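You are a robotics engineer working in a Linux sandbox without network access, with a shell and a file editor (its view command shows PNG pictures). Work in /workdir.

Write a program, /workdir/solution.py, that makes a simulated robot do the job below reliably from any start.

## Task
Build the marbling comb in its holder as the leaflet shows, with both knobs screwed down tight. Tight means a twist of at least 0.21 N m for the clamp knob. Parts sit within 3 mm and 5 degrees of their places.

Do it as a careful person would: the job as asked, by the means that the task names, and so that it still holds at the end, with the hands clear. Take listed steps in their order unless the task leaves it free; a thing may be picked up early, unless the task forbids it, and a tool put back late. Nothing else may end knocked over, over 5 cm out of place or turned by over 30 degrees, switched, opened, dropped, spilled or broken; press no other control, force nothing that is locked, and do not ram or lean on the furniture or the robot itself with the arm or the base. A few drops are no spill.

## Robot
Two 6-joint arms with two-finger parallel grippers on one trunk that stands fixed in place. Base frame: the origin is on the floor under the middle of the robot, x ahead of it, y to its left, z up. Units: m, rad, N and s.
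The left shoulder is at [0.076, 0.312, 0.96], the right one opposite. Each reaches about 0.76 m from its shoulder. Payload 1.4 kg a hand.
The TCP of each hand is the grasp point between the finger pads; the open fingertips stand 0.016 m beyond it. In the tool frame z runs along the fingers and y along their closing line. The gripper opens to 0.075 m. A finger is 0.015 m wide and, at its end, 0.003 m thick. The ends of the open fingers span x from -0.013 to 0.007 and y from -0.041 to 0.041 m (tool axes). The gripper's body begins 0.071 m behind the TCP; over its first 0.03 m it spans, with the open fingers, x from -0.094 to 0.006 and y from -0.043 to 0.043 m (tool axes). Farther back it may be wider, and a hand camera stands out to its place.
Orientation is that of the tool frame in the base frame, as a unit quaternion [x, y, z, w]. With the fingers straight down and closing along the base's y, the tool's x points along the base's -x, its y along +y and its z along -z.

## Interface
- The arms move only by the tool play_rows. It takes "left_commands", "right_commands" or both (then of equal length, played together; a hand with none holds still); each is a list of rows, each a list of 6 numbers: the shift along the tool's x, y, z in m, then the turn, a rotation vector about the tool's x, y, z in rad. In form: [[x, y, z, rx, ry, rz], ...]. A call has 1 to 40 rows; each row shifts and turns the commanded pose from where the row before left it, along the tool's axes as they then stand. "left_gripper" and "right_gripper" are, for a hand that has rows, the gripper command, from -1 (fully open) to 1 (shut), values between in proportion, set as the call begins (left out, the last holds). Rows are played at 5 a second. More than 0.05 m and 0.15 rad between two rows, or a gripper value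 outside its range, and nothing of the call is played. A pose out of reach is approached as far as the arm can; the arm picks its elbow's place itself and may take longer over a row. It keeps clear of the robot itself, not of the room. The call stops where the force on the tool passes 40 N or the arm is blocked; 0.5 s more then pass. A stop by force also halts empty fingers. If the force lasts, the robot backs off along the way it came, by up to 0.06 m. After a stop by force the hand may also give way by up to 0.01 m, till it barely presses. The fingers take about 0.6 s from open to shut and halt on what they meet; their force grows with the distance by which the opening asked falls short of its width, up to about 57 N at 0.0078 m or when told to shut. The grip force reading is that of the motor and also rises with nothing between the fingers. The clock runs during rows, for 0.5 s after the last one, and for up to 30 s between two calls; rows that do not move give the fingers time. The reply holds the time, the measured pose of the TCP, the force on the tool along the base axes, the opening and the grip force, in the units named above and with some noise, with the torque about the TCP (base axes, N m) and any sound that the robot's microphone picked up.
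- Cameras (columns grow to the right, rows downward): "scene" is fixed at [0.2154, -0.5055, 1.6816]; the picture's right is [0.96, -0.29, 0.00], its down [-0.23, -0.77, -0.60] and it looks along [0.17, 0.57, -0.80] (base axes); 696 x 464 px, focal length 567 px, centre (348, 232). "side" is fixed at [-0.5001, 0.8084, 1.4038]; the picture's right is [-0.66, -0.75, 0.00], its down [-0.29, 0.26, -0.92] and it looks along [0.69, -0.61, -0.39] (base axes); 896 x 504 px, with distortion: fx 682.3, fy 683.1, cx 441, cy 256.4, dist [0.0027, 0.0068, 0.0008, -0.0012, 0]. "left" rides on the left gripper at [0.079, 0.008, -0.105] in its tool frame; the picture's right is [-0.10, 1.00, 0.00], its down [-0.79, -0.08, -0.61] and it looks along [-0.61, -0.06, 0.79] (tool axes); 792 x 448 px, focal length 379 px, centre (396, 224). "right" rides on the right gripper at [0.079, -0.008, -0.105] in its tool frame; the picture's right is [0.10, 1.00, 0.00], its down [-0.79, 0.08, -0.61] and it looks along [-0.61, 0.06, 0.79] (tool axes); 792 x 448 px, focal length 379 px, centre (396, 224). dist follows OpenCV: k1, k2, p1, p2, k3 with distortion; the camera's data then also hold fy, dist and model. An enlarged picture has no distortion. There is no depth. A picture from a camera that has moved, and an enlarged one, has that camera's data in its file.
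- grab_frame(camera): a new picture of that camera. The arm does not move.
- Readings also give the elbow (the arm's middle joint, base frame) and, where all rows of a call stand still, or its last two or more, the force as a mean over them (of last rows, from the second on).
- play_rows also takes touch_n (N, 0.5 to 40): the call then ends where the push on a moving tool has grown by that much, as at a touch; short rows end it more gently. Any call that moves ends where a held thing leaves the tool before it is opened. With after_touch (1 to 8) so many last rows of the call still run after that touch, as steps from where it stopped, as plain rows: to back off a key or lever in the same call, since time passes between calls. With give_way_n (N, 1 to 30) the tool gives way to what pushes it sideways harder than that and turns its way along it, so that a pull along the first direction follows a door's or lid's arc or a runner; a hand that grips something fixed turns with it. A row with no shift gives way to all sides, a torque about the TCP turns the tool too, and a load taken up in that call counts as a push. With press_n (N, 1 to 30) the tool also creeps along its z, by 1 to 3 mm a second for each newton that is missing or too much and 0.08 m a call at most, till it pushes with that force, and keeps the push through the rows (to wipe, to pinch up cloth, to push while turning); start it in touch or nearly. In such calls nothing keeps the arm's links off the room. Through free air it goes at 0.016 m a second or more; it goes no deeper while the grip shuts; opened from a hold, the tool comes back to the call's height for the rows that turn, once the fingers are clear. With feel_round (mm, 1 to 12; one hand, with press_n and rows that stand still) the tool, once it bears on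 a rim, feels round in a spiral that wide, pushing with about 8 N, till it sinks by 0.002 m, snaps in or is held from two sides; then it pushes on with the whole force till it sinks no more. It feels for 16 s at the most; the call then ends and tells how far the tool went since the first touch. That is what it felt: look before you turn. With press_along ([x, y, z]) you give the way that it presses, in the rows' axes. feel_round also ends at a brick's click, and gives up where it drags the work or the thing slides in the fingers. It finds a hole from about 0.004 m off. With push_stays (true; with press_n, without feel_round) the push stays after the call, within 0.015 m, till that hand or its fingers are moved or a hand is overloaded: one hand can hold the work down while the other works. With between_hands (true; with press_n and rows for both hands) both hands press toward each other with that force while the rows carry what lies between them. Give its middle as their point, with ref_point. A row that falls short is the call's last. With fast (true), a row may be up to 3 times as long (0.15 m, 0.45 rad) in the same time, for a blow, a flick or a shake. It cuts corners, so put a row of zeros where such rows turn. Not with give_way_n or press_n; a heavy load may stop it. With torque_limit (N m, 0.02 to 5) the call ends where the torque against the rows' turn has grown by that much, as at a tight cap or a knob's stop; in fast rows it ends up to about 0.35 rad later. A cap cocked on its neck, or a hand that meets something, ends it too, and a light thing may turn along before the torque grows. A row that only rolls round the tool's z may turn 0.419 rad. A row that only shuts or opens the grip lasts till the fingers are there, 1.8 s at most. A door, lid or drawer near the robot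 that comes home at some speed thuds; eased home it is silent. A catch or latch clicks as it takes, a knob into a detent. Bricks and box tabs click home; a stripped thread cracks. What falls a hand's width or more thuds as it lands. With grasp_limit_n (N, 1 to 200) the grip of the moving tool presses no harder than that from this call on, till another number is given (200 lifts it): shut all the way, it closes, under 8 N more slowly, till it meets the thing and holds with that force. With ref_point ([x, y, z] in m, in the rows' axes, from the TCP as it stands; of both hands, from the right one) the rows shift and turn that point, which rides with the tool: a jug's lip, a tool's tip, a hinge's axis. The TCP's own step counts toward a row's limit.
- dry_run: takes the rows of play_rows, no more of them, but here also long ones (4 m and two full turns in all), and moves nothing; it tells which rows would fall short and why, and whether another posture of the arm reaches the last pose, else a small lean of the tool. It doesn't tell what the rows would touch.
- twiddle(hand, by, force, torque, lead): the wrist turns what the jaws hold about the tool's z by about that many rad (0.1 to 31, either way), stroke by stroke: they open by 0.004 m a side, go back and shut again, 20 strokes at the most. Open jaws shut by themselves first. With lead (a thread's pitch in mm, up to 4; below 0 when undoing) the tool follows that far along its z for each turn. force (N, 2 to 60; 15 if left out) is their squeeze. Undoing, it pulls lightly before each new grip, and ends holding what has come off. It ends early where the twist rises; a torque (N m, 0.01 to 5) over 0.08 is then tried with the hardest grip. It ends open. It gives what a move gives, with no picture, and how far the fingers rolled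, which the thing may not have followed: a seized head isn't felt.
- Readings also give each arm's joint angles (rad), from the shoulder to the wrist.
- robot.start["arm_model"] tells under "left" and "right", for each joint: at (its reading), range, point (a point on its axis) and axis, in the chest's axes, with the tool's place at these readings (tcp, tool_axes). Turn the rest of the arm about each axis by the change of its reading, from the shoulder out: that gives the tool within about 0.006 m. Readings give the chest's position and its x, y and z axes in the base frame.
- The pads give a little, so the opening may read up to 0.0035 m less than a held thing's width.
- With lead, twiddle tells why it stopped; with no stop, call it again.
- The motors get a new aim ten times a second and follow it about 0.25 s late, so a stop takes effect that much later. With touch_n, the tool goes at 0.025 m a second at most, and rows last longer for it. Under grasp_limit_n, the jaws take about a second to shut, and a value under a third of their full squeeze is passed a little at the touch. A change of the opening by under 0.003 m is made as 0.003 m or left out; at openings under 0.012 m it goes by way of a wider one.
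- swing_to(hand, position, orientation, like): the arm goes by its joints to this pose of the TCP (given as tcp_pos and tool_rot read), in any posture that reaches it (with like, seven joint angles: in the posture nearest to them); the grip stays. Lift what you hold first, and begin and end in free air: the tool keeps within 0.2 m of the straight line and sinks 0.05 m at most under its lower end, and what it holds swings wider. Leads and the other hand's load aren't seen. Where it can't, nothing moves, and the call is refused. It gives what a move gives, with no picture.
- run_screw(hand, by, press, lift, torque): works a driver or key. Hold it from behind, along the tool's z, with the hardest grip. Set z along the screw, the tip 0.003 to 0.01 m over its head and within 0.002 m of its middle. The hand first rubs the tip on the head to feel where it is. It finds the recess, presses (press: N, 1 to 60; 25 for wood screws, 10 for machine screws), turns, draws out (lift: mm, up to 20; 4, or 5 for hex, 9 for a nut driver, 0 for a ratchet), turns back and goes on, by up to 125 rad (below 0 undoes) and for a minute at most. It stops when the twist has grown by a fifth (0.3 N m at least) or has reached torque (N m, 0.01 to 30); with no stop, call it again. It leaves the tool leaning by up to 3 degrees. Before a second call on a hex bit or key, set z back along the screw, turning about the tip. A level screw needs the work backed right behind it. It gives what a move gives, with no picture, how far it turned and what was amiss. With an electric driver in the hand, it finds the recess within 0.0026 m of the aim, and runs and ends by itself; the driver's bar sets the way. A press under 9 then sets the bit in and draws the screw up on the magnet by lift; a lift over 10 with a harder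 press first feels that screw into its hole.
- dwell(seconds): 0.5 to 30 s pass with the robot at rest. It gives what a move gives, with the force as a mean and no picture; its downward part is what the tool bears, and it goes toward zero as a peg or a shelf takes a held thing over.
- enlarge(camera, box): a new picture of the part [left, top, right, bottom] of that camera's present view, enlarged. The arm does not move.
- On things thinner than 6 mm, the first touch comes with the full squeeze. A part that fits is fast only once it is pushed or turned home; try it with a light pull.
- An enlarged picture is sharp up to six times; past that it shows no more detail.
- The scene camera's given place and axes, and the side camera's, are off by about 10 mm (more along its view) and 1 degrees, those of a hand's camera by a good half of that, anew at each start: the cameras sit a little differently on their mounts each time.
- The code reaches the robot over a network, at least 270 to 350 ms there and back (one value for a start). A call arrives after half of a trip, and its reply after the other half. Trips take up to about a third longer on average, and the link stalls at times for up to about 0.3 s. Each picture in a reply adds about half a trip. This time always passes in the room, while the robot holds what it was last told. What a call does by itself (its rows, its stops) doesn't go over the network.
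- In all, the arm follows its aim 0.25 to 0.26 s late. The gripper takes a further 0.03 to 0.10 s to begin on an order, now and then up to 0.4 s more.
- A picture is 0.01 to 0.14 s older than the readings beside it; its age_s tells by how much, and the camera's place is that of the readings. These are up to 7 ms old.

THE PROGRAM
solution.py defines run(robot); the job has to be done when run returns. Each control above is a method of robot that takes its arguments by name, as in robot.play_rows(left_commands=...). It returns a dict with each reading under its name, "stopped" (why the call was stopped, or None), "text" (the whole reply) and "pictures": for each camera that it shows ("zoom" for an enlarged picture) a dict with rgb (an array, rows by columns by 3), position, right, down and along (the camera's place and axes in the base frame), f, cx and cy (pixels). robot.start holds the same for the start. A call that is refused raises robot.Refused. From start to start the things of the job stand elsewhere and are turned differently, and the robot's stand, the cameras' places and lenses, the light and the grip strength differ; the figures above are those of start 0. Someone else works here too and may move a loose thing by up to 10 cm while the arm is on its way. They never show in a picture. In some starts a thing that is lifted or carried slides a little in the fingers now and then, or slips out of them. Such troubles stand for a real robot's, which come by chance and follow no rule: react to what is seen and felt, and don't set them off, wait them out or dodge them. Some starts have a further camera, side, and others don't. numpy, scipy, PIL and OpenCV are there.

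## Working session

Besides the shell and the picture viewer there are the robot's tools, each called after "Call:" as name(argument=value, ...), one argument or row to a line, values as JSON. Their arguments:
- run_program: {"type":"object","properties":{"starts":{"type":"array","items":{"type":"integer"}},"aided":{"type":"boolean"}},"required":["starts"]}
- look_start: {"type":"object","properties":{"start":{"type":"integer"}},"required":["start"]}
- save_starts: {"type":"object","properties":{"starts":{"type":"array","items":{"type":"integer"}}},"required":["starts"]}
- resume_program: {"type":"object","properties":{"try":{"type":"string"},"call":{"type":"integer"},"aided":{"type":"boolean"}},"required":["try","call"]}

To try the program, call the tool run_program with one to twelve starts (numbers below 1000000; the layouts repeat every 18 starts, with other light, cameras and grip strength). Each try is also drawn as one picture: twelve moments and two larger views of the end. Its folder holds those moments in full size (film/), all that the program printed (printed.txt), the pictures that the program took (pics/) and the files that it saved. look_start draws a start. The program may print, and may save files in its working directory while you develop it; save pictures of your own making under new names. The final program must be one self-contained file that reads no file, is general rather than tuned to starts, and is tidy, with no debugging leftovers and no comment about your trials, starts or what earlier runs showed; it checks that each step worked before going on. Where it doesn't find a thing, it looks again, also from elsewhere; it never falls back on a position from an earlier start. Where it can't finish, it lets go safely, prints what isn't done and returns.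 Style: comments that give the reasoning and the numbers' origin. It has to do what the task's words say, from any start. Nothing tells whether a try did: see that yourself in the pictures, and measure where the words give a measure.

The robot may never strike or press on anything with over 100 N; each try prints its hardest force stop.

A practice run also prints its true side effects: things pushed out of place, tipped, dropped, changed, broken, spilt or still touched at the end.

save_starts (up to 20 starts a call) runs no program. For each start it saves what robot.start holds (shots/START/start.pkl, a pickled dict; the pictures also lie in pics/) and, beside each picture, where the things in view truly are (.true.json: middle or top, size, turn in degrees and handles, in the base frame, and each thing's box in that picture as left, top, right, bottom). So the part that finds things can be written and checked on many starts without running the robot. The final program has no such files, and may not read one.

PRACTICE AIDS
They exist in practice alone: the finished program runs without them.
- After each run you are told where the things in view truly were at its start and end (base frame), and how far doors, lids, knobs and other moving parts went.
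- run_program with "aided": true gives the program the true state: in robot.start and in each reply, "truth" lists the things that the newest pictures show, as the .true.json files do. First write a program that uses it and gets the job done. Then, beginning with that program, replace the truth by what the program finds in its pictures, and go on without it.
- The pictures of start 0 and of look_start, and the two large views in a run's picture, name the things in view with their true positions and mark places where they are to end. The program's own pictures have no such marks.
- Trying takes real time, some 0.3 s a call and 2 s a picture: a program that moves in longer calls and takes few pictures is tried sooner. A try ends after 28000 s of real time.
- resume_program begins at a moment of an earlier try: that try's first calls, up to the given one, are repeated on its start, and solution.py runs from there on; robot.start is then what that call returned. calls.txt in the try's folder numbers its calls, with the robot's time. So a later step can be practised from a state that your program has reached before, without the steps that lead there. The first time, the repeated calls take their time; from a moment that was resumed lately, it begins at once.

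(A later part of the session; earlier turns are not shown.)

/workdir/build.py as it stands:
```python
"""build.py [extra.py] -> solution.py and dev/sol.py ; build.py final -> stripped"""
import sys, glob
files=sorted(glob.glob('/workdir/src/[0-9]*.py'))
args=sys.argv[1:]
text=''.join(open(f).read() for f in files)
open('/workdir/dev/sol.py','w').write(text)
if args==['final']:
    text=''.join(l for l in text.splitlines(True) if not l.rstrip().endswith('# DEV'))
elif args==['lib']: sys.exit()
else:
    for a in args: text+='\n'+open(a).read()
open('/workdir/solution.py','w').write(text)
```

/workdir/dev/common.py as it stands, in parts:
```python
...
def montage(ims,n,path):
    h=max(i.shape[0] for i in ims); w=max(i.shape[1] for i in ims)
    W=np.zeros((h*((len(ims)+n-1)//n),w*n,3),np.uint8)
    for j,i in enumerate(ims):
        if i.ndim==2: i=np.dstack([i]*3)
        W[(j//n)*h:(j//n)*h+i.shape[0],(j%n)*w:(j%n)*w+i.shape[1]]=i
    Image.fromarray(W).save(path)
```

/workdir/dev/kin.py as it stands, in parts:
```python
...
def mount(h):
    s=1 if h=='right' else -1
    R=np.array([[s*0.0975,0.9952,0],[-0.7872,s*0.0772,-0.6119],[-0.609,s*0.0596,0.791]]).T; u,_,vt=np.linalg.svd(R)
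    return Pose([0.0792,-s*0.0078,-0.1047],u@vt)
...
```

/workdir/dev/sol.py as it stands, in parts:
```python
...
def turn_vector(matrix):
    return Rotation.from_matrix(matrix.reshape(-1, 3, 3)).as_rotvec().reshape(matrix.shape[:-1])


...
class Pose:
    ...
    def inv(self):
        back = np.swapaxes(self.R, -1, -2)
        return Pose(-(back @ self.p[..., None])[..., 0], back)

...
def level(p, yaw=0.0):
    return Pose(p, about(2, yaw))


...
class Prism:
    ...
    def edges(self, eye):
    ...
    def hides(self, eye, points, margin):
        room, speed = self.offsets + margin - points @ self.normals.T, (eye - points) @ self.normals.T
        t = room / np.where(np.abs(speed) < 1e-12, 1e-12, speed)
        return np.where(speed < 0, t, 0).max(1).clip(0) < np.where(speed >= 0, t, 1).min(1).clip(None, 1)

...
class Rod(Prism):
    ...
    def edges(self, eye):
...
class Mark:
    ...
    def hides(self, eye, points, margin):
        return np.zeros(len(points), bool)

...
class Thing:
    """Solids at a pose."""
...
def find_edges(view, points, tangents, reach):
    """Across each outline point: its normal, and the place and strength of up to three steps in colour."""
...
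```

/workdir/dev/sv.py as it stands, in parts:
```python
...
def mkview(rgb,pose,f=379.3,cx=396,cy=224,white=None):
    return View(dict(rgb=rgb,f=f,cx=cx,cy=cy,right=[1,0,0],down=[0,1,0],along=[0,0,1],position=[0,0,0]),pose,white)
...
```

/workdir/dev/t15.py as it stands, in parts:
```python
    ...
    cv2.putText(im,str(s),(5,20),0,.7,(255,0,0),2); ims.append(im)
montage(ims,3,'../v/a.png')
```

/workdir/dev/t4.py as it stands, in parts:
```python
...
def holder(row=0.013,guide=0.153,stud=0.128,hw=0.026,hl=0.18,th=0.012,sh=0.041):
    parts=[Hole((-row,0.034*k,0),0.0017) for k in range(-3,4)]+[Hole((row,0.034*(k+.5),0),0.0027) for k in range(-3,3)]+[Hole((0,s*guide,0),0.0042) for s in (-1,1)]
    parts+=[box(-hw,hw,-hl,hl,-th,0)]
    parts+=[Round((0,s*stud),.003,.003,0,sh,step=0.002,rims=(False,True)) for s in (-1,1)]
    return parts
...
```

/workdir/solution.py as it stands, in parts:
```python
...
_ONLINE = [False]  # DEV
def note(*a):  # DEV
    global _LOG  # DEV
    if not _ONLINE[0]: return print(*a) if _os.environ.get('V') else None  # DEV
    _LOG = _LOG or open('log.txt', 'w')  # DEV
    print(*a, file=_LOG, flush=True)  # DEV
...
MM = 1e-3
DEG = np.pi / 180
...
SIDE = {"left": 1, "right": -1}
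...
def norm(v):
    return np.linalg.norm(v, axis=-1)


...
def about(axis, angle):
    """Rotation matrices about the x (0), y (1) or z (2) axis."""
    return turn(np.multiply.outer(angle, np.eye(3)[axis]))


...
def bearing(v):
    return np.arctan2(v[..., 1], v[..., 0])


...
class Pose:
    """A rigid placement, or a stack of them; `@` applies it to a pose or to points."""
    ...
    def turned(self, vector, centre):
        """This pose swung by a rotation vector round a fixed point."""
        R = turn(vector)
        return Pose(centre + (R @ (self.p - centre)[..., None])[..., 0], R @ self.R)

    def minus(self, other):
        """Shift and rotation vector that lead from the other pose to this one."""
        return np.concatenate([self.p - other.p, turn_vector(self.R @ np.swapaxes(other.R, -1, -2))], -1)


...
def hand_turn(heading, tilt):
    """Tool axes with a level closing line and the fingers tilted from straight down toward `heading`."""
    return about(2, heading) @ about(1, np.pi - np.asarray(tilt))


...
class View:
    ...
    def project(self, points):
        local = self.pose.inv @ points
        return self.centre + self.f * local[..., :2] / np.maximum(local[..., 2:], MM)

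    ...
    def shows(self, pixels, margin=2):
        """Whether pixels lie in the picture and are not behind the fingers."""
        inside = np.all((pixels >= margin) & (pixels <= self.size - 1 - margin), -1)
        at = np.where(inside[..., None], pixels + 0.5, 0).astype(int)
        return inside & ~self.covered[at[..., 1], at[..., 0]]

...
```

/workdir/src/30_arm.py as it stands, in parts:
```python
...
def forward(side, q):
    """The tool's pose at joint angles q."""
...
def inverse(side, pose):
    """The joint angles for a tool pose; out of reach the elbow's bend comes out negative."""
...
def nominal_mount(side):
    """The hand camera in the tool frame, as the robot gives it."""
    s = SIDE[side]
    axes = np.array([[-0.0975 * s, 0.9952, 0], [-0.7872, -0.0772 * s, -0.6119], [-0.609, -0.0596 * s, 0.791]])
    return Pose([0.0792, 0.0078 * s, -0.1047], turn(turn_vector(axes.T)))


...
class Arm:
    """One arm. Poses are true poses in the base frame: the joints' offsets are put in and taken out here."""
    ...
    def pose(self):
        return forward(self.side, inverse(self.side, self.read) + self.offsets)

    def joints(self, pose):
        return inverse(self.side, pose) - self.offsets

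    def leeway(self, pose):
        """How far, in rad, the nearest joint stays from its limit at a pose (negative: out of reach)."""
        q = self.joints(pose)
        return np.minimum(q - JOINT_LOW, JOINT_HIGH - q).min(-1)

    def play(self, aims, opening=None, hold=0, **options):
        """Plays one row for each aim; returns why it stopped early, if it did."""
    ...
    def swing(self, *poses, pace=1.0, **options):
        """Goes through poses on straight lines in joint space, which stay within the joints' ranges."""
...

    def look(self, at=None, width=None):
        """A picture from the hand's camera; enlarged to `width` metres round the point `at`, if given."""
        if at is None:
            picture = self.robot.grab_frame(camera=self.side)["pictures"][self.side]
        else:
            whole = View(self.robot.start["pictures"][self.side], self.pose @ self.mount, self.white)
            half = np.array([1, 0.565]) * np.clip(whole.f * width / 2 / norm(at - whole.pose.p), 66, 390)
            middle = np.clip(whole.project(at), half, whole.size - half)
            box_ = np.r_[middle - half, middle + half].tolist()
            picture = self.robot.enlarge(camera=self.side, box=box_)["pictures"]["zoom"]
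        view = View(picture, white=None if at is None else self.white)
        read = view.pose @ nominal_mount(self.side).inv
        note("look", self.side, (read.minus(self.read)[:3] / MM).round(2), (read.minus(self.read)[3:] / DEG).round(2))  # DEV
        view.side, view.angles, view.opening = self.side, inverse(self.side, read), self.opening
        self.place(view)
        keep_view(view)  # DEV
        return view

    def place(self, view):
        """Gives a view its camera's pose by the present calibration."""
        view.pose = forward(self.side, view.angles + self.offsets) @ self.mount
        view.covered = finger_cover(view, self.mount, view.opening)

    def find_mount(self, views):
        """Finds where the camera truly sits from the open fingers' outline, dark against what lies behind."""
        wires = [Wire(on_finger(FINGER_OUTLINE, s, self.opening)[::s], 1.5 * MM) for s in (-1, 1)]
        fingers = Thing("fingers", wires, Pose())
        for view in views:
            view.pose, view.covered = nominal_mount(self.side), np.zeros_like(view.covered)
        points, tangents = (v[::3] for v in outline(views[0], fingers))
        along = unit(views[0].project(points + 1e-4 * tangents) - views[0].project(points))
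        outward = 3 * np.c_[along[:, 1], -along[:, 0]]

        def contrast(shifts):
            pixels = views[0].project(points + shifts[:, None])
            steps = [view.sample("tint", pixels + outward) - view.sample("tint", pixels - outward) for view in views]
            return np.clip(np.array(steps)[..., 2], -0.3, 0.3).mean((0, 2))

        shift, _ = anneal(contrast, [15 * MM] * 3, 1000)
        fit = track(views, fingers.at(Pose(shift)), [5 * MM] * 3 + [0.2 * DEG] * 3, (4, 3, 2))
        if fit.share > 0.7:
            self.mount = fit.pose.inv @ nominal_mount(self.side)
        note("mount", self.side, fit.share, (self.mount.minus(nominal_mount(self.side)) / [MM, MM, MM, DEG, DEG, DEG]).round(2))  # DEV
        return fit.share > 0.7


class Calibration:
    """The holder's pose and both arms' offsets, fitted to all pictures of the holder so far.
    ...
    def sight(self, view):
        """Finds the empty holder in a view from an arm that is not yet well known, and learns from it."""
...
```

View /workdir/v/a.png

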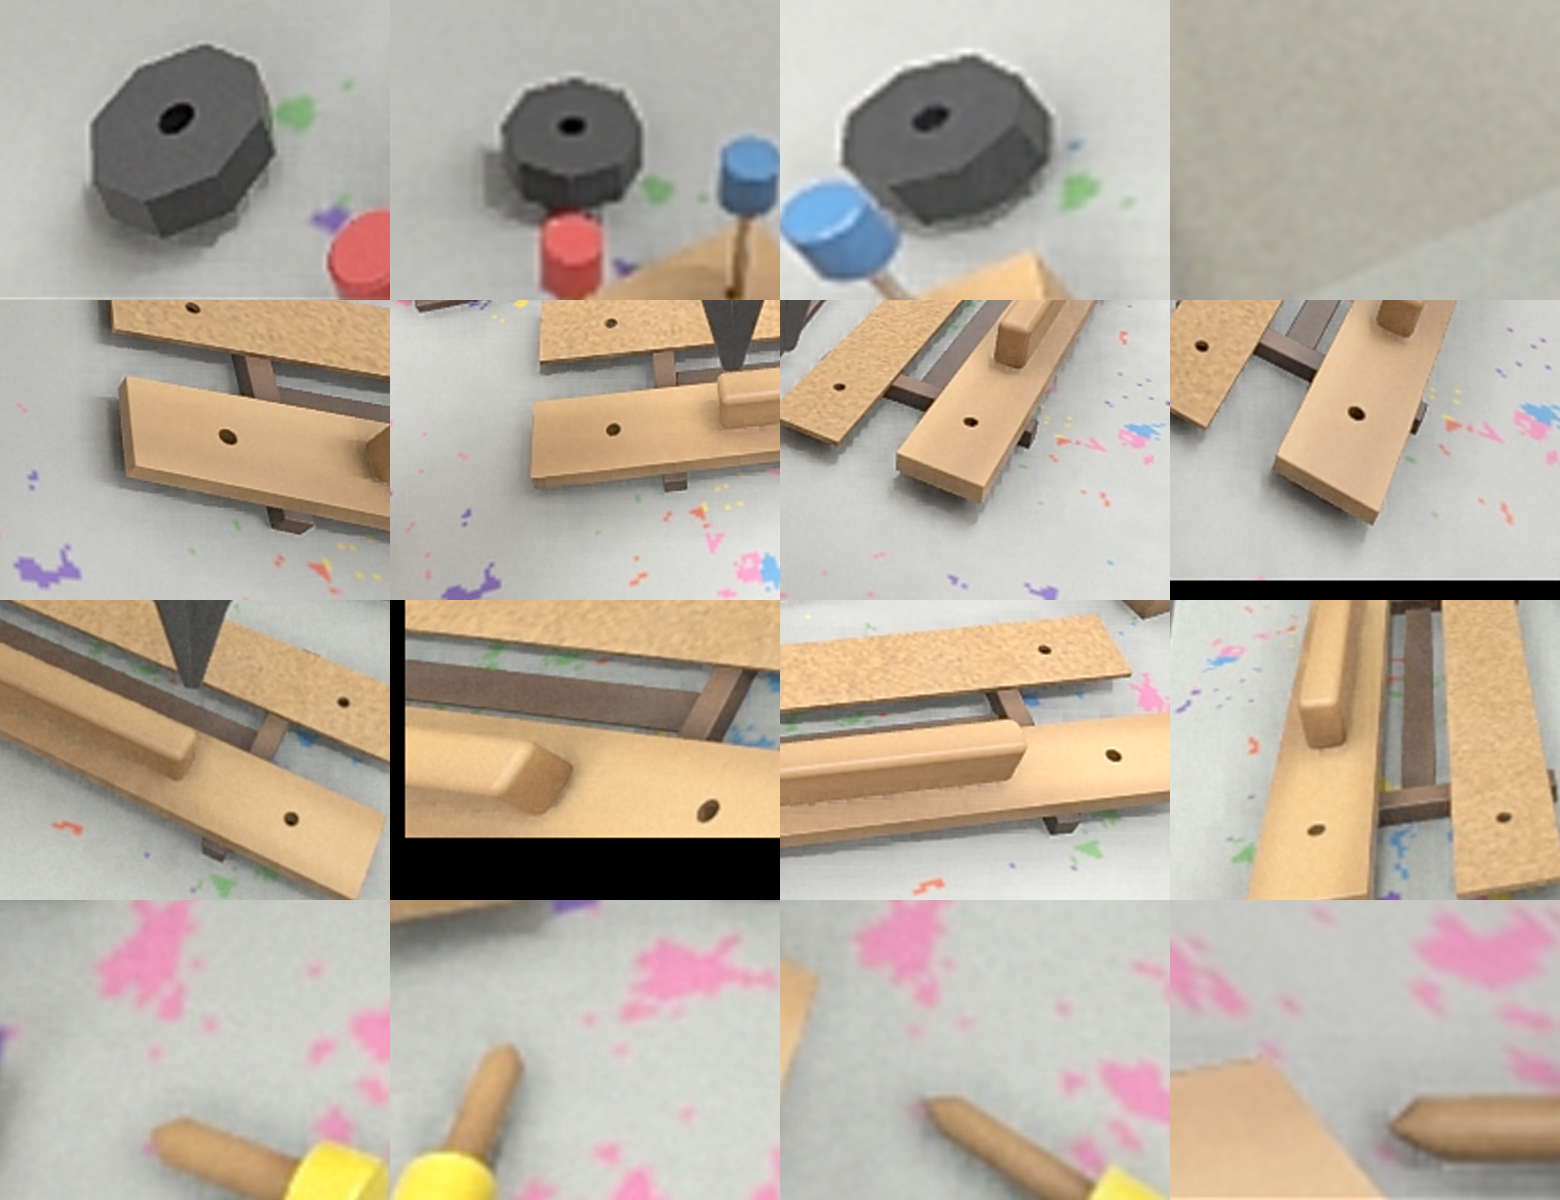

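```bash
cd /workdir; python - <<'E'
import re
p='src/30_arm.py'; s=open(p).read()
s=s.replace('''    def look(self, at=None, width=None):''','''    def command(self, pose):
        """What the motors read when the tool is truly at a pose."""
        return forward(self.side, self.joints(pose))

    def line(self, aim, pace=1.0, **options):
        """Moves the aim on a straight line."""
        start, change = self.aim, aim.minus(self.aim)
        rows = int(max(norm(change[:3]) / 0.046, norm(change[3:]) / 0.14) / pace) + 1
        steps = np.linspace(0, 1, rows + 1)[1:, None] * change
        return self.play(start.turned(steps[:, 3:], start.p) + steps[:, :3], **options)

    def look(self, at=None, width=None):''')
s=s.replace('''        view.side, view.angles, view.opening = self.side, inverse(self.side, read), self.opening
''','''        self.read = read  # the arm creeps on for a second after a move, and this reading is the newer one
        view.side, view.angles, view.opening = self.side, inverse(self.side, read), self.opening
''')
s=s.replace('''        if fit.share > 0.7:
            self.mount = fit.pose.inv @ nominal_mount(self.side)
''','''        if fit.share > 0.85:
            self.mount = fit.pose.inv @ nominal_mount(self.side)
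        for view in views:
            self.place(view)
''').replace("        return fit.share > 0.7\n","        return fit.share > 0.85\n")
open(p,'w').write(s)
E
cat > dev/e6.py <<'E'

def viewpoint(a,X,dist,heading,tilt,roll=0):
    R=hand_turn(heading,tilt)@about(2,roll); ray=R@np.array([-np.sin(20*DEG),0,np.cos(20*DEG)])
    return Pose(X-dist*ray-R@a.mount.p,R)
def calibrate(robot):
    _ONLINE[0]=True
    arms={h:Arm(robot,h) for h in SIDE}; cal=Calibration(arms)
    def spot(side,x,y,z,heading,tilt):
        s=SIDE[side]; return Pose([x,s*y,z],hand_turn(-s*heading*DEG,tilt*DEG))
    for h,a in arms.items(): a.swing(spot(h,0.30,0.40,1.0,10,0))
    for h,a in arms.items():
        s=SIDE[h]
        v=a.look(); a.white=v.white; a.find_mount([v]); res=[]
        for k,p in enumerate([(0.42,0.10,1.0,10,24),(0.33,0.10,0.98,-10,28),(0.44,0.32,0.95,60,28),None,(0.36,0.28,0.93,15,40)]):
            T=spot(h,*p) if p else spot(h,cal.holder.p[0]-0.08,s*cal.holder.p[1]+0.10,0.93,20,38)
            note('leeway',a.leeway(T))
            a.swing(T,opening=0,hold=1); v=a.look(); res.append(int(cal.sight(v)))
        print(h,res)
        a.swing(spot(h,0.25,0.45,1.02,0,0))
    return arms,cal,spot
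def run(robot):
    arms,cal,spot=calibrate(robot)
    first=abs(robot.start['pictures']['scene']['position'][1]+0.5055)<0.001
    Z=[]
    if first:
        items={'left':[((0.561,0.31,0.745),0.07),((0.45,0.31,0.785),0.14),((0.38,0.30,0.785),0.14),((0.44,0.11,0.76),0.17)],
               'right':[((0.476,-0.353,0.745),0.07),((0.349,-0.222,0.746),0.08),((0.50,-0.245,0.785),0.14),((0.40,-0.13,0.76),0.17)]}
        for h,a in arms.items():
            s=SIDE[h]
            for p in [(0.42,0.24,0.93,0,5),(0.40,0.36,0.90,35,10),(0.38,0.20,0.88,-25,15),(0.32,0.25,0.87,10,35)]:
                T=spot(h,*p); note('leeway',a.leeway(T)); a.swing(T,hold=3); v=a.look(); Z.append(v)
                for X,w in items[h]:
                    if v.shows(v.project(np.array([X])),30)[0]: Z.append(a.look(np.array(X),w))
            a.swing(spot(h,0.25,0.45,1.02,0,0))
        _pickle.dump(dict(x=cal.x,views=[dict(side=v.side,p=v.pose.p,R=v.pose.R,f=v.f,c=v.centre,white=v.white,covered=np.packbits(v.covered),rgb=v.rgb) for v in Z]),open('zooms.pkl','wb'))
        return
    rng=np.random.default_rng(1)
    for h,a in arms.items():
        s=SIDE[h]
        base=cal.holder.p+[0,s*0.06,0.10]; hd=bearing(base-a.base); 
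        a.swing(Pose(base+[-0.03,0,0.03],hand_turn(hd,45*DEG))); note('leeway',a.leeway(Pose(base,hand_turn(hd,45*DEG))))
        for k in range(10):
            G=Pose(base+rng.uniform(-1,1,3)*[.012,.012,.01],hand_turn(hd,45*DEG)); mode=k%2
            a.line(a.command(G),hold=2); out=[(G.minus(a.pose)[:3]/MM).round(1)]
            for j in range(3):
                aim=a.aim+G.minus(a.pose)[:3]
                if mode:
                    q=inverse(h,aim); w=np.array([.3,.4,.5,.8,.8,.8])*DEG
                    a.play([forward(h,q+w*c) for c in (1,1,-.7,-.7,.45,.45,-.25,-.25,.1,0)],hold=2)
                else: a.line(aim,hold=2)
                out.append((G.minus(a.pose)[:3]/MM).round(1))
            p0=a.pose
            for j in range(2):
                a.line(a.aim+[0,0,-0.004],hold=2); out.append(((a.pose.p-p0.p)/MM).round(1))
            note('RES',h,mode,*out)
        a.swing(spot(h,0.25,0.45,1.02,0,0))
E
python build.py dev/e6.py; python -c "import ast;ast.parse(open('solution.py').read())"
```

```text
(no output)
```

Call:
run_program(
  starts=[0,4,9],
)

```text
start 0: the program ran to its end; ended at 90 s after 71 calls; force stops 0; side effects: none; picture: runs/010_start0/film.png
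truly, at the start (base frame, m): thin pin middle [0.361, 0.327, 0.774], turned 105.0 degrees; thick pin middle [0.371, 0.288, 0.774], turned 105.0 degrees; thin pin middle [0.399, 0.337, 0.774], turned 105.0 degrees; guide peg middle [0.594, 0.235, 0.751], turned 132.0 degrees; thick pin middle [0.439, 0.348, 0.774], turned 105.0 degrees; thin pin middle [0.448, 0.309, 0.774], turned 105.0 degrees; thick pin middle [0.477, 0.358, 0.774], turned 105.0 degrees; thin pin middle [0.487, 0.319, 0.774], turned 105.0 degrees; thick pin middle [0.479, -0.228, 0.774], turned 96.0 degrees; thin pin middle [0.484, -0.267, 0.774], turned 96.0 degrees; guide peg middle [0.37, -0.21, 0.746], turned -20.0 degrees; thick pin middle [0.523, -0.265, 0.774], turned 96.0 degrees; thin pin middle [0.559, -0.219, 0.774], turned 96.0 degrees; thick pin middle [0.563, -0.261, 0.774], turned 96.0 degrees; thin pin middle [0.6, -0.217, 0.774], turned 96.0 degrees; cork strip middle [0.464, -0.007, 0.754], turned -98.0 degrees
truly, at the end (base frame, m): thin pin middle [0.361, 0.327, 0.774], turned 105.0 degrees; thick pin middle [0.371, 0.288, 0.774], turned 105.0 degrees; thin pin middle [0.399, 0.337, 0.774], turned 105.0 degrees; guide peg middle [0.594, 0.235, 0.751], turned 132.0 degrees; thick pin middle [0.439, 0.348, 0.774], turned 105.0 degrees; thin pin middle [0.448, 0.309, 0.774], turned 105.0 degrees; thick pin middle [0.477, 0.358, 0.774], turned 105.0 degrees; thin pin middle [0.487, 0.319, 0.774], turned 105.0 degrees; thick pin middle [0.479, -0.228, 0.774], turned 96.0 degrees; thin pin middle [0.484, -0.267, 0.774], turned 96.0 degrees; guide peg middle [0.37, -0.21, 0.746], turned -20.0 degrees; thick pin middle [0.523, -0.265, 0.774], turned 96.0 degrees; thin pin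 middle [0.559, -0.219, 0.774], turned 96.0 degrees; thick pin middle [0.563, -0.261, 0.774], turned 96.0 degrees; thin pin middle [0.6, -0.217, 0.774], turned 96.0 degrees; cork strip middle [0.464, -0.007, 0.754], turned -98.0 degrees
left [1, 1, 1, 1, 1]
right [1, 1, 1, 1, 1]

start 4: the program ran to its end; ended at 287 s after 150 calls; force stops 0; side effects: none; picture: runs/010_start4/film.png
truly, at the start (base frame, m): thin pin middle [0.501, 0.266, 0.774], turned 96.0 degrees; thick pin middle [0.505, 0.227, 0.774], turned 96.0 degrees; thin pin middle [0.54, 0.271, 0.774], turned 96.0 degrees; guide peg middle [0.335, 0.051, 0.746], turned 38.0 degrees; thick pin middle [0.581, 0.276, 0.774], turned 96.0 degrees; thin pin middle [0.584, 0.235, 0.774], turned 96.0 degrees; thick pin middle [0.62, 0.279, 0.774], turned 96.0 degrees; thin pin middle [0.624, 0.239, 0.774], turned 96.0 degrees; thick pin middle [0.403, -0.316, 0.774], turned 97.0 degrees; thin pin middle [0.41, -0.355, 0.774], turned 97.0 degrees; guide peg middle [0.353, -0.226, 0.746], turned 105.0 degrees; thick pin middle [0.449, -0.351, 0.774], turned 97.0 degrees; thin pin middle [0.484, -0.305, 0.774], turned 97.0 degrees; thick pin middle [0.489, -0.346, 0.774], turned 97.0 degrees; thin pin middle [0.524, -0.3, 0.774], turned 97.0 degrees; cork strip middle [0.485, -0.042, 0.754], turned -91.0 degrees
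truly, at the end (base frame, m): thin pin middle [0.501, 0.266, 0.774], turned 96.0 degrees; thick pin middle [0.505, 0.227, 0.774], turned 96.0 degrees; thin pin middle [0.54, 0.271, 0.774], turned 96.0 degrees; guide peg middle [0.335, 0.051, 0.746], turned 38.0 degrees; thick pin middle [0.581, 0.276, 0.774], turned 96.0 degrees; thin pin middle [0.584, 0.235, 0.774], turned 96.0 degrees; thick pin middle [0.62, 0.279, 0.774], turned 96.0 degrees; thin pin middle [0.624, 0.239, 0.774], turned 96.0 degrees; thick pin middle [0.403, -0.316, 0.774], turned 97.0 degrees; thin pin middle [0.41, -0.355, 0.774], turned 97.0 degrees; guide peg middle [0.353, -0.226, 0.746], turned 105.0 degrees; thick pin middle [0.449, -0.351, 0.774], turned 97.0 degrees; thin pin middle [0.484, -0.305, 0.774], turned 97.0 degrees; thick pin middle [0.489, -0.346, 0.774], turned 97.0 degrees; thin pin middle [0.524, -0.3, 0.774], turned 97.0 degrees; cork strip middle [0.485, -0.042, 0.754], turned -91.0 degrees
left [1, 1, 1, 1, 1]
right [1, 1, 1, 1, 1]

start 9: the program ran to its end; ended at 285 s after 150 calls; force stops 0; side effects: none; picture: runs/010_start9/film.png
truly, at the start (base frame, m): thin pin middle [0.441, 0.342, 0.774], turned 120.0 degrees; thick pin middle [0.461, 0.308, 0.774], turned 120.0 degrees; thin pin middle [0.475, 0.362, 0.774], turned 120.0 degrees; guide peg middle [0.748, 0.389, 0.746], turned 40.0 degrees; thick pin middle [0.511, 0.384, 0.774], turned 120.0 degrees; thin pin middle [0.53, 0.348, 0.774], turned 120.0 degrees; thick pin middle [0.544, 0.403, 0.774], turned 120.0 degrees; thin pin middle [0.565, 0.368, 0.774], turned 120.0 degrees; thick pin middle [0.448, -0.148, 0.774], turned 88.0 degrees; thin pin middle [0.448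, -0.187, 0.774], turned 88.0 degrees; guide peg middle [0.359, 0.03, 0.746], turned -106.0 degrees; thick pin middle [0.487, -0.19, 0.774], turned 88.0 degrees; thin pin middle [0.529, -0.149, 0.774], turned 88.0 degrees; thick pin middle [0.527, -0.191, 0.774], turned 88.0 degrees; thin pin middle [0.57, -0.152, 0.774], turned 88.0 degrees; cork strip middle [0.499, 0.057, 0.754], turned -91.0 degrees
truly, at the end (base frame, m): thin pin middle [0.441, 0.342, 0.774], turned 120.0 degrees; thick pin middle [0.461, 0.308, 0.774], turned 120.0 degrees; thin pin middle [0.475, 0.362, 0.774], turned 120.0 degrees; guide peg middle [0.748, 0.389, 0.746], turned 40.0 degrees; thick pin middle [0.511, 0.384, 0.774], turned 120.0 degrees; thin pin middle [0.53, 0.348, 0.774], turned 120.0 degrees; thick pin middle [0.544, 0.403, 0.774], turned 120.0 degrees; thin pin middle [0.565, 0.368, 0.774], turned 120.0 degrees; thick pin middle [0.448, -0.148, 0.774], turned 88.0 degrees; thin pin middle [0.448, -0.187, 0.774], turned 88.0 degrees; guide peg middle [0.359, 0.03, 0.746], turned -106.0 degrees; thick pin middle [0.487, -0.19, 0.774], turned 88.0 degrees; thin pin middle [0.529, -0.149, 0.774], turned 88.0 degrees; thick pin middle [0.527, -0.191, 0.774], turned 88.0 degrees; thin pin middle [0.57, -0.152, 0.774], turned 88.0 degrees; cork strip middle [0.499, 0.057, 0.754], turned -91.0 degrees
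left [1, 1, 1, 1, 1]
right [1, 1, 1, 1, 1]
```

```bash
cd /workdir; grep -h RES runs/010_start4/log.txt runs/010_start9/log.txt | sort -k3,3 -s | sed 's/  */ /g' | cut -c5-; grep -h -E "leeway|sight|mount" runs/010_start4/log.txt | cut -c1-40| tr '\n' ';'
```

```text
left 0 [-1.6 -2.9 0.2] [0.1 0.4 0.4] [-0.1 0.9 0. ] [ 1.3 -0.2 1.4] [-0.3 -0.8 -2.5] [-0.4 -1.3 -5.4]
left 0 [0.8 0.6 3.9] [ 0.3 0.1 -1.7] [ 0.2 -0.6 -1.1] [ 0.8 -0.3 0.2] [-0.1 0.7 -4.5] [ 0.4 0.1 -7.9]
left 0 [ 1.2 -0.7 -1.2] [-0.4 0.6 -0.5] [ 0.6 -0.4 1.6] [-0.6 -0.6 0.2] [-0.2 0.2 -2.4] [-0.1 0. -6.6]
left 0 [-0.4 -0.8 1.2] [-0.1 0.2 -0.2] [ 0. 0.2 -0.2] [ 0. 0.2 -0.2] [-0.9 0.8 -3.3] [-0.5 1.3 -7. ]
left 0 [ 0.8 -0. -2.6] [ 0.8 -0.5 0.1] [-0.4 0.3 0.8] [-0.7 0.2 -0.2] [-1.7 0.1 -4.6] [-1.5 0.5 -9.2]
right 0 [1.4 2.4 2. ] [-1.1 -1.5 -2.4] [0.5 0.4 2.1] [-0.4 -1. -0.9] [ 0.1 -0.7 -2.9] [-0.3 -0.6 -7.4]
right 0 [2. 1. 2.1] [-1. -0.8 -2. ] [ 1.1 -0.2 1.3] [0.4 0.4 1.2] [ 0.3 0.3 -2.6] [-0. -0.5 -6. ]
right 0 [0.2 0. 1.1] [-0.4 0.3 -0.5] [ 0.4 -0.1 0.3] [ 0.4 -0.1 0.4] [-1.7 -1.2 -4.6] [-1. -1.1 -8. ]
right 0 [2.3 1.2 3.6] [-1. -1.3 -2.5] [1.2 0. 1.5] [-1.4 -0.5 -1.6] [ 0.1 -0.9 -3.5] [-0.4 -1.5 -8.3]
right 0 [1. 0.3 3.5] [-0.3 -0.2 -0.6] [ 0.6 -1. -1.1] [ 0.5 0.9 -0.1] [-0.8 -0. -3.2] [-0.7 -0.1 -7.5]
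left 0 [-1.3 0.6 1.5] [-0.1 0.4 1.5] [-0.2 -0.2 -0.7] [ 1.3 -0.7 -0.2] [-0.1 -0. -3.2] [-0.7 0.7 -6.7]
left 0 [-0.4 0.2 2.8] [ 0.8 0.2 -0.1] [-0.6 -0. -2.1] [ 0.3 -0.1 -0.1] [-0.7 -0. -3.8] [-0.7 -0.8 -8.3]
left 0 [ 1.4 1.1 -0.8] [-0.3 -0.5 0.1] [-0.8 -0.5 -0. ] [-0.5 0.1 -0. ] [-1. 0.5 -4.7] [ -0.9 0.2 -10.1]
left 0 [-1. 0.6 3.9] [-0.1 0.5 -0.5] [-0. -0.4 -0.6] [ 0.6 -0.2 -1. ] [-1.2 0.3 -4.2] [-1.4 0.2 -7.3]
left 0 [ 1. 0.8 -0.1] [-0.1 0.3 0.2] [ 0.2 -0.2 0.5] [ 0.2 -0.3 0.6] [-0.2 0.4 -2.9] [-0.3 0.4 -7.6]
right 0 [ 2.5 -0.1 -2.3] [-0.6 0.4 0.3] [-1. 0.3 -0.1] [-0.9 -0.8 0.5] [-1. -1. -6.3] [-0.6 -1.1 -9.9]
right 0 [-0.8 0.9 1. ] [ 0.1 0.8 -0.8] [-0.2 -0.1 -1.6] [ 0.3 -0.3 0.1] [-0.3 -0. -6.1] [-0.1 0.4 -9.6]
right 0 [ 0.1 0.9 -5.4] [ 0. -0.2 1.4] [-1.1 -0.8 -2.2] [1.1 1.5 3.2] [ 0.5 0.4 -3.4] [-0.2 0.4 -9.7]
right 0 [-0.6 0.9 -1.3] [ 0. 0.3 -0.3] [ 0. 0.3 -0.3] [ 0. 0.3 -0.3] [-0.7 -0.4 -7.5] [ 0. -0.6 -9.6]
right 0 [-0.9 1.1 -0.4] [0.7 0.9 0.3] [ 0.5 -0.3 -1.4] [ 0.1 -0.9 0.3] [-0.5 -0.8 -6. ] [-0.2 -1.3 -9.4]
left 1 [-0.6 0.2 -0.5] [ 0.5 0.2 -0.7] [1.7 0.2 0.9] [-0.4 1.7 0.1] [-0.2 1.4 -5.6] [ 0.2 2. -10.1]
left 1 [-0. 0.3 3.9] [-0. 0.6 -3.4] [ 0.7 -0.3 -0.3] [-0.5 -0.5 0.1] [-0.7 0.1 -3.5] [-1.2 1.2 -7.9]
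left 1 [-0.2 0.1 -1.4] [-0.1 -1. 1.1] [-1. -0.3 -0.5] [1.1 0.4 1.7] [ 0.1 -0.1 -1.3] [-0.5 0.5 -7.2]
left 1 [ 0.2 -1.1 0.8] [ 2. 1.1 -1.5] [-0.5 -0.2 2.8] [-1.1 1. -3.8] [-1.1 1.6 -5.4] [-0.8 1. -9.7]
left 1 [ 2. 0.1 -1.4] [-0.9 -0.7 2.3] [-0.8 1.3 0.7] [-0.1 -0.1 -3.9] [-1.2 0.5 -4.8] [ -1.5 0.6 -10.4]
right 1 [ 0.3 -0.4 -1. ] [ 1.3 -0.3 0.9] [-1.5 -0.5 -1.5] [0.7 0.8 0.4] [-0. -0.8 -4.8] [-0.7 -0.3 -8.9]
right 1 [1.2 0.5 2.9] [-1.2 0.3 0.8] [ 0.7 0.4 -2. ] [-0.3 -0.8 -0.2] [-0.4 -0.3 -3.2] [-1.2 -0.6 -7.5]
right 1 [1.3 1.7 3.6] [-0.6 -1.2 -1.7] [ 1.2 0.4 -0.1] [-0. -0.9 0.1] [-0.4 0.4 -1.8] [ 0.4 0.8 -7.1]
right 1 [0.8 0.3 1.4] [-1.2 -0.4 -1.3] [1.5 0.1 1.2] [ 0. -0.3 -0. ] [-1. 0.3 -3.6] [-1. 0.3 -8.1]
right 1 [ 2.2 -1.8 1.6] [-1.8 1.8 0.2] [ 0.2 -0.6 1.4] [-0.5 2. -2.6] [-0.9 0.7 -4.6] [-1.5 0.3 -7.8]
left 1 [-1.3 0.5 -0.3] [ 1.2 -0.7 1.9] [ 1. -0.1 0.1] [-0.6 -0.3 -0.9] [ 0.4 -0.3 -3.8] [-0.3 -0.4 -7.8]
left 1 [1.7 1.2 2. ] [-1.6 -1.5 -0.9] [-0. 0.4 -0.9] [ 0.6 -0. 0.4] [-1.3 -0. -4.1] [-0.8 -0.5 -8.6]
left 1 [ 0.9 0.3 -0.8] [ 0.1 -0.1 2.2] [ 0.1 1. -0. ] [-1.2 -0.7 -0.5] [-0.2 0.5 -2.7] [-0.4 0.1 -7.5]
left 1 [-0.3 0.9 1.2] [1. 0.7 0.4] [ 1. -0.4 -0.6] [-2. -0.7 -1. ] [-1.4 0.4 -6. ] [-1.6 1. -9.2]
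left 1 [ 1.9 -0.2 2.9] [-0.8 1.1 -1.8] [-0.5 -0.8 1.7] [-0. 1.5 -2.8] [-0.8 0.2 -3.9] [-0.7 1.1 -8.8]
right 1 [ 1. 0.8 -26.5] [-1. 0.4 -0.5] [-0.1 0.1 0.1] [ 1. -0.7 3.7] [-0.6 -0.9 -3.5] [-0.6 -0.8 -7.7]
right 1 [-0.9 0.9 -2. ] [-0.7 0.4 1.5] [ 0.1 -0.4 1.6] [ 1.2 -0.4 -0.4] [-0.9 -0.7 -3.9] [-0.6 0.1 -8. ]
right 1 [-0.7 1.8 -6. ] [-0.2 -1.5 -1.4] [0.8 1. 0.3] [0.6 0.2 2. ] [ 0.2 0.4 -2.8] [-0.2 0.2 -8.6]
right 1 [ 1.2 2.2 -9.8] [-2.2 -0.7 -3.8] [0.4 0. 2.4] [ 0.4 -0.3 -2.1] [-0.8 -0.5 -4.2] [-1. -0.6 -9.3]
right 1 [ 0.7 1.7 -33.6] [0. 0.8 2.3] [ 0.1 0.2 -0.9] [ 0.4 -0.5 2.8] [-0.2 -0.5 -3.7] [ 0. -0.4 -7.6]
mount left 0.9516129032258065 [-7.23  0.;leeway 0.4500580374879328;sight left 0 0.99 755;leeway 0.5659381746589354;sight left 0 0.99 743;leeway 0.5046916003075879;sight left 0 0.92 337;leeway 0.8149100415977952;sight left 0 1.0 623;leeway 0.6025680353525544;sight left 0 0.98 782;mount right 0.967741935483871 [-6.75 -6.;leeway 0.4500580374879328;sight right 0 0.98 716;leeway 0.5514717508451674;sight right 0 0.98 766;leeway 0.49060240807311484;sight right 0 0.91 429;leeway 1.1208803499170166;sight right 0 0.98 617;leeway 0.5995428297431382;sight right 0 0.95 751;leeway 0.5029492966552753;leeway 0.8825097673296773;
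```

```bash
cd /workdir; grep -n "" runs/010_start9/log.txt | sed 's/  */ /g' | sed -n '108,150p' | cut -c1-150; sed -n 88,96p runs/010_start9/calls.txt
```

```text
108:play left 121.2 3 [0.6273 0.1231 0.9158] [-0.5 0.5 1.7] [-0. -0. -0.1] [ 1.42 -0.63 0.03] 0.0 
109:play left 122.6 3 [0.6262 0.1234 0.9116] [0.7 0.2 1.9] [-0.1 -0.2 -0.1] [ 1.3 -0.21 0.64] 0.0 
110:play left 124.0 3 [0.626 0.1233 0.9085] [0.9 0.3 1. ] [-0. -0.1 -0.1] [ 0.7 -0.21 0.61] 0.0 
111:RES left 0 [-1. 0.6 3.9] [-0.1 0.5 -0.5] [-0. -0.4 -0.6] [ 0.6 -0.2 -1. ] [-1.2 0.3 -4.2] [-1.4 0.2 -7.3]
112:play left 125.6 3 [0.6301 0.1274 0.9182] [-0.4 0.8 1.3] [ 0.1 0.1 -0.2] [-2.22 0.35 0.01] 0.0 
113:play left 128.8 12 [0.6287 0.1276 0.919 ] [0.7 1.5 1.6] [-0.3 -0.1 -0.2] [1.24 0.06 0.17] 0.0 
114:play left 132.0 12 [0.6288 0.1286 0.92 ] [1.7 1.2 1. ] [-0.1 -0.2 -0.1] [ 0.38 -0.27 0.08] 0.0 
115:play left 135.2 12 [0.6317 0.1289 0.9204] [-0.3 0.5 0. ] [-0.2 -0.2 -0.1] [-1.63 0.45 -0.31] 0.0 
116:play left 136.7 3 [0.6303 0.1293 0.9144] [1.2 0.1 1.9] [-0.4 -0.6 -0.2] [ 0.79 -0.57 0.4 ] 0.0 
117:play left 138.1 3 [0.6301 0.1299 0.9111] [ 1.4 -0.5 1.2] [-0.2 -0.4 -0.2] [-1.1 0.6 -0.16] 0.0 
118:RES left 1 [-0.3 0.9 1.2] [1. 0.7 0.4] [ 1. -0.4 -0.6] [-2. -0.7 -1. ] [-1.4 0.4 -6. ] [-1.6 1. -9.2]
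119:play left 139.5 3 [0.6451 0.1332 0.9107] [ 1. 0.8 -0.2] [-0.2 -0.2 -0.3] [-2.16 0.51 0.1 ] 0.0 
120:play left 140.9 3 [0.6462 0.1337 0.9104] [ 0.9 1.1 -0. ] [-0.2 -0.2 -0.3] [-2.3 0.54 -0.73] 0.0 
121:play left 142.3 3 [0.6459 0.1342 0.9101] [1.1 1. 0.4] [-0.2 -0.2 -0.3] [ 0.78 -0.3 0.29] 0.0 
122:play left 143.7 3 [0.6459 0.1343 0.91 ] [1.3 0.7 1. ] [-0.2 -0.2 -0.3] [ 0.2 -0.13 0.1 ] 0.0 
123:play left 145.1 3 [0.6458 0.1347 0.9071] [ 1.5 0.3 -0.1] [-0.2 -0.3 -0.3] [ 0. -0.18 0.55] 0.0 
124:play left 146.6 3 [0.6457 0.1347 0.9024] [1.6 0.3 0.6] [-0.3 -0.4 -0.2] [ 0.48 -0.43 0.49] 0.0 
125:RES left 0 [ 1. 0.8 -0.1] [-0.1 0.3 0.2] [ 0.2 -0.2 0.5] [ 0.2 -0.3 0.6] [-0.2 0.4 -2.9] [-0.3 0.4 -7.6]
126:play left 147.9 3 [0.6278 0.1207 0.9163] [ 1.9 -0.2 2.8] [-0.2 -0.5 0.1] [ 2.67 -1.12 0.01] 0.0 
127:play left 151.2 12 [0.6305 0.1194 0.921 ] [1. 0.9 1.1] [-0.1 0. 0.1] [-1.74 0.73 -0.78] 0.0 
128:play left 154.3 12 [0.6302 0.1213 0.9175] [0.5 0.1 2.7] [-0. 0.1 -0.1] [-1.35 0.53 -0.23] 0.0 
129:play left 157.6 12 [0.6297 0.1189 0.922 ] [ 0.4 1.6 -0.1] [-0.1 -0. -0. ] [-2.47 0.62 -0.66] 0.0 
130:play left 159.0 3 [0.629 0.1191 0.9181] [ 1.2 1.4 -0.3] [-0.2 -0.2 -0. ] [ 0.26 -0.05 0.51] 0.0 
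131:play left 160.4 3 [0.629 0.12 0.9132] [1.2 0.5 0.6] [-0.2 -0.4 -0.1] [-0.06 -0.07 0.44] 0.0 
132:RES left 1 [ 1.9 -0.2 2.9] [-0.8 1.1 -1.8] [-0.5 -0.8 1.7] [-0. 1.5 -2.8] [-0.8 0.2 -3.9] [-0.7 1.1 -8.8]
133:play left 164.0 14 [0.2511 0.4481 1.0182] [-1.1 1.8 1.8] [0. 0. 0.1] [0.8 0. 0.5] 0.0 
134:play right 168.3 17 [0.604 0.0082 0.9407] [ 1. 0.4 -0.9] [ 0.2 -0.1 0.1] [-4. -2.5 -1.5] 0.0 
135:leeway -0.46320220285640407
136:play right 169.7 3 [ 0.6329 -0.0005 0.9145] [ 2.5 -0.1 -2.3] [0.1 0.1 0.2] [-2.27 -0.88 -0.41] 0.0 
137:play right 171.1 3 [ 0.636 -0.001 0.9119] [ 1.9 0.2 -2. ] [0.2 0.2 0.3] [-1.77 -1.19 -0.43] 0.0 
138:play right 172.5 3 [ 0.6364 -0.0009 0.9123] [ 1. 0.5 -2.1] [0.2 0.2 0.3] [-1.93 -1.3 -0.1 ] 0.0 
139:play right 173.9 3 [0.6363 0.0002 0.9117] [ 0.1 -0.4 -1.6] [0.1 0.1 0.3] [-1.93 -0.82 -0.2 ] 0.0 
140:play right 175.3 3 [ 0.6353 -0.0008 0.9054] [1. 0.6 0.7] [ 0.3 -0.2 0.2] [ 2.05 1.5 -0.07] 0.0 
141:play right 176.7 3 [ 0.6357 -0.0009 0.9018] [0.6 0.7 0.3] [ 0.3 -0.2 0.2] [1.69 1.14 0.04] 0.0 
142:RES right 0 [ 2.5 -0.1 -2.3] [-0.6 0.4 0.3] [-1. 0.3 -0.1] [-0.9 -0.8 0.5] [-1. -1. -6.3] [-0.6 -1.1 -9.9]
143:play right 178.1 3 [0.6406 0.0105 0.9446] [ 0.2 0.4 -1.2] [-0.3 -0. 0.1] [-1.28 -0.63 0.64] 0.0 
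144:play right 181.3 12 [0.6427 0.0109 0.9186] [-0.9 0.7 -1.8] [-0. 0.1 0.1] [-2.32 -1.49 -0.34] 0.0 
145:play right 184.6 12 [0.6418 0.0112 0.918 ] [-1. 0.7 -1.6] [ 0.1 -0. 0.2] [-2.3 -1.19 -0.21] 0.0 
146:play right 187.8 12 [0.6406 0.0121 0.9144] [-0. 0. 2.1] [ 0. -0.3 0.1] [2.79 1.34 0.12] 0.0 
147:play right 189.2 3 [0.6401 0.0112 0.9109] [0.5 0.9 1.6] [ 0. -0.3 0.1] [ 2.78 1.5 -0.02] 0.0 
148:play right 190.7 3 [0.6401 0.0112 0.9067] [0.5 0.8 1.8] [ 0. -0.3 0.1] [2.29 1.31 0.28] 0.0 
149:RES right 1 [ 1. 0.8 -26.5] [-1. 0.4 -0.5] [-0.1 0.1 0.1] [ 1. -0.7 3.7] [-0.6 -0.9 -3.5] [-0.6 -0.8 -7.7]
150:play right 192.1 3 [0.6248 0.0084 0.9079] [-0.8 0.9 1. ] [-0.2 -0.1 -0.1] [ 1.11 0.48 -0.22] 0.0 
88 164.0 s play_rows
89 168.3 s play_rows
90 169.7 s play_rows
91 171.1 s play_rows
92 172.5 s play_rows
93 173.9 s play_rows
94 175.3 s play_rows
95 176.7 s play_rows
96 178.1 s play_rows
```

```bash
cd /workdir/dev; cat >> sv.py <<'E'
def zooms(path):
    d=pickle.load(open(path,'rb')); V=[]
    for r in d['views']:
        v=mkview(r['rgb'],Pose(r['p'],r['R']),r['f'],*(r['c']+.5),white=r['white']); h,w=r['rgb'].shape[:2]; v.covered=np.unpackbits(r['covered'])[:h*w].reshape(h,w)>0; v.side=r['side']; V.append(v)
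    return level(d['x'][:3],d['x'][3]),V
def shapefit(views,make,x0,sig,pose,spread,reaches=(10,6,4,3,3),others=(),free=0.0006):
    """make(x)->solids ; joint fit of shape, pose and a small per-view image shift"""
    x=np.array(x0,float); n=len(x); sig=np.array(sig,float); spread=np.array(spread,float); y=np.zeros(6); sh=np.zeros((len(views),2))
    def P(y): return pose.turned(y[3:],pose.p)+y[:3]
    for reach in reaches:
        th=Thing('',make(x),P(y)); rows=[]
        for k,v in enumerate(views):
            eye=th.pose.inv@v.pose.p; sl=max(1,v.f/379/2.5)
            def pts(x): return [np.concatenate(c) for c in zip(*[e for s in make(x) for e in s.edges(eye)])]
            p,t=pts(x); W=th.pose@p; seen=v.shows(v.project(W),3)&~th.hides(v.pose.p,W,-0.3*MM)
            for o in others: seen&=~o.hides(v.pose.p,W)
            if seen.sum()<10: continue
            c0=v.centre.copy(); v.centre=c0+sh[k]
            nrm,pl,st=find_edges(v,W[seen],t[seen]@th.pose.R.T,reach*sl); f0=(v.project(W[seen])*nrm).sum(1); J=np.zeros((seen.sum(),n+6+2*len(views)))
            for i in range(n):
                for e in (1e-4,-1e-4):
                    q=pts(x+e*np.eye(n)[i])[0]
                    if len(q)==len(p): J[:,i]=((v.project(th.pose@q[seen])*nrm).sum(1)-f0)/e; break
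            for i in range(6): J[:,n+i]=((v.project(P(y+1e-6*np.eye(6)[i])@p[seen])*nrm).sum(1)-f0)/1e-6
            J[:,n+6+2*k:n+8+2*k]=nrm; v.centre=c0
            rows.append((J/sl,(pl-f0[:,None])/sl,st))
        J,G,S=map(np.concatenate,zip(*rows)); d=np.zeros(J.shape[1])
        s=np.r_[sig,spread,np.repeat([free*v.f/norm(v.pose.p-pose.p) for v in views],2)]; cur=np.r_[x-x0,y,sh.ravel()]
        for it in range(1,8):
            w_=max(.8,reach*.6**it); g=G-(J@d)[:,None]; W=np.minimum(S/12,1)/(1+(g/w_)**2)**2; pk=np.arange(len(g)),W.argmax(1)
            A=J.T*W[pk]/w_**2; d+=np.linalg.solve(A@J+np.diag(s**-2.),A@g[pk]-(cur+d)/s**2)
        x+=d[:n]; y+=d[n:n+6]; sh+=d[n+6:].reshape(-1,2)
    print('share',round(np.mean((np.abs(g[pk])<1.2)&(S[pk]>0)),2),'x',x.round(2),'p',P(y).p,'rot',(turn_vector(P(y).R)/DEG).round(1))
    return Thing('',make(x),P(y)),sh
E
python ../build.py lib; cat > t16.py <<'E'
from sv import *
H,V=zooms('../runs/010_start0/zooms.pkl')
print(H.p,[ (i,round(v.f),v.rgb.shape) for i,v in enumerate(V)][:6],len(V))
Z=[(i,v) for i,v in enumerate(V) if v.f>400]
ims=[cv2.putText(cv2.resize(v.rgb[::-1,::-1].copy(),(320,181),interpolation=cv2.INTER_AREA),str(i),(4,16),0,.5,(255,0,0)) for i,v in Z]
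montage(ims,5,'../v/a.png')
E
python t16.py
```

```text
[0.5678 0.0054 0.8125] [(0, 379, (448, 792, 3)), (1, 2276, (448, 792, 3)), (2, 1532, (448, 792, 3)), (3, 1468, (448, 792, 3)), (4, 379, (448, 792, 3)), (5, 2276, (448, 792, 3))] 35
```

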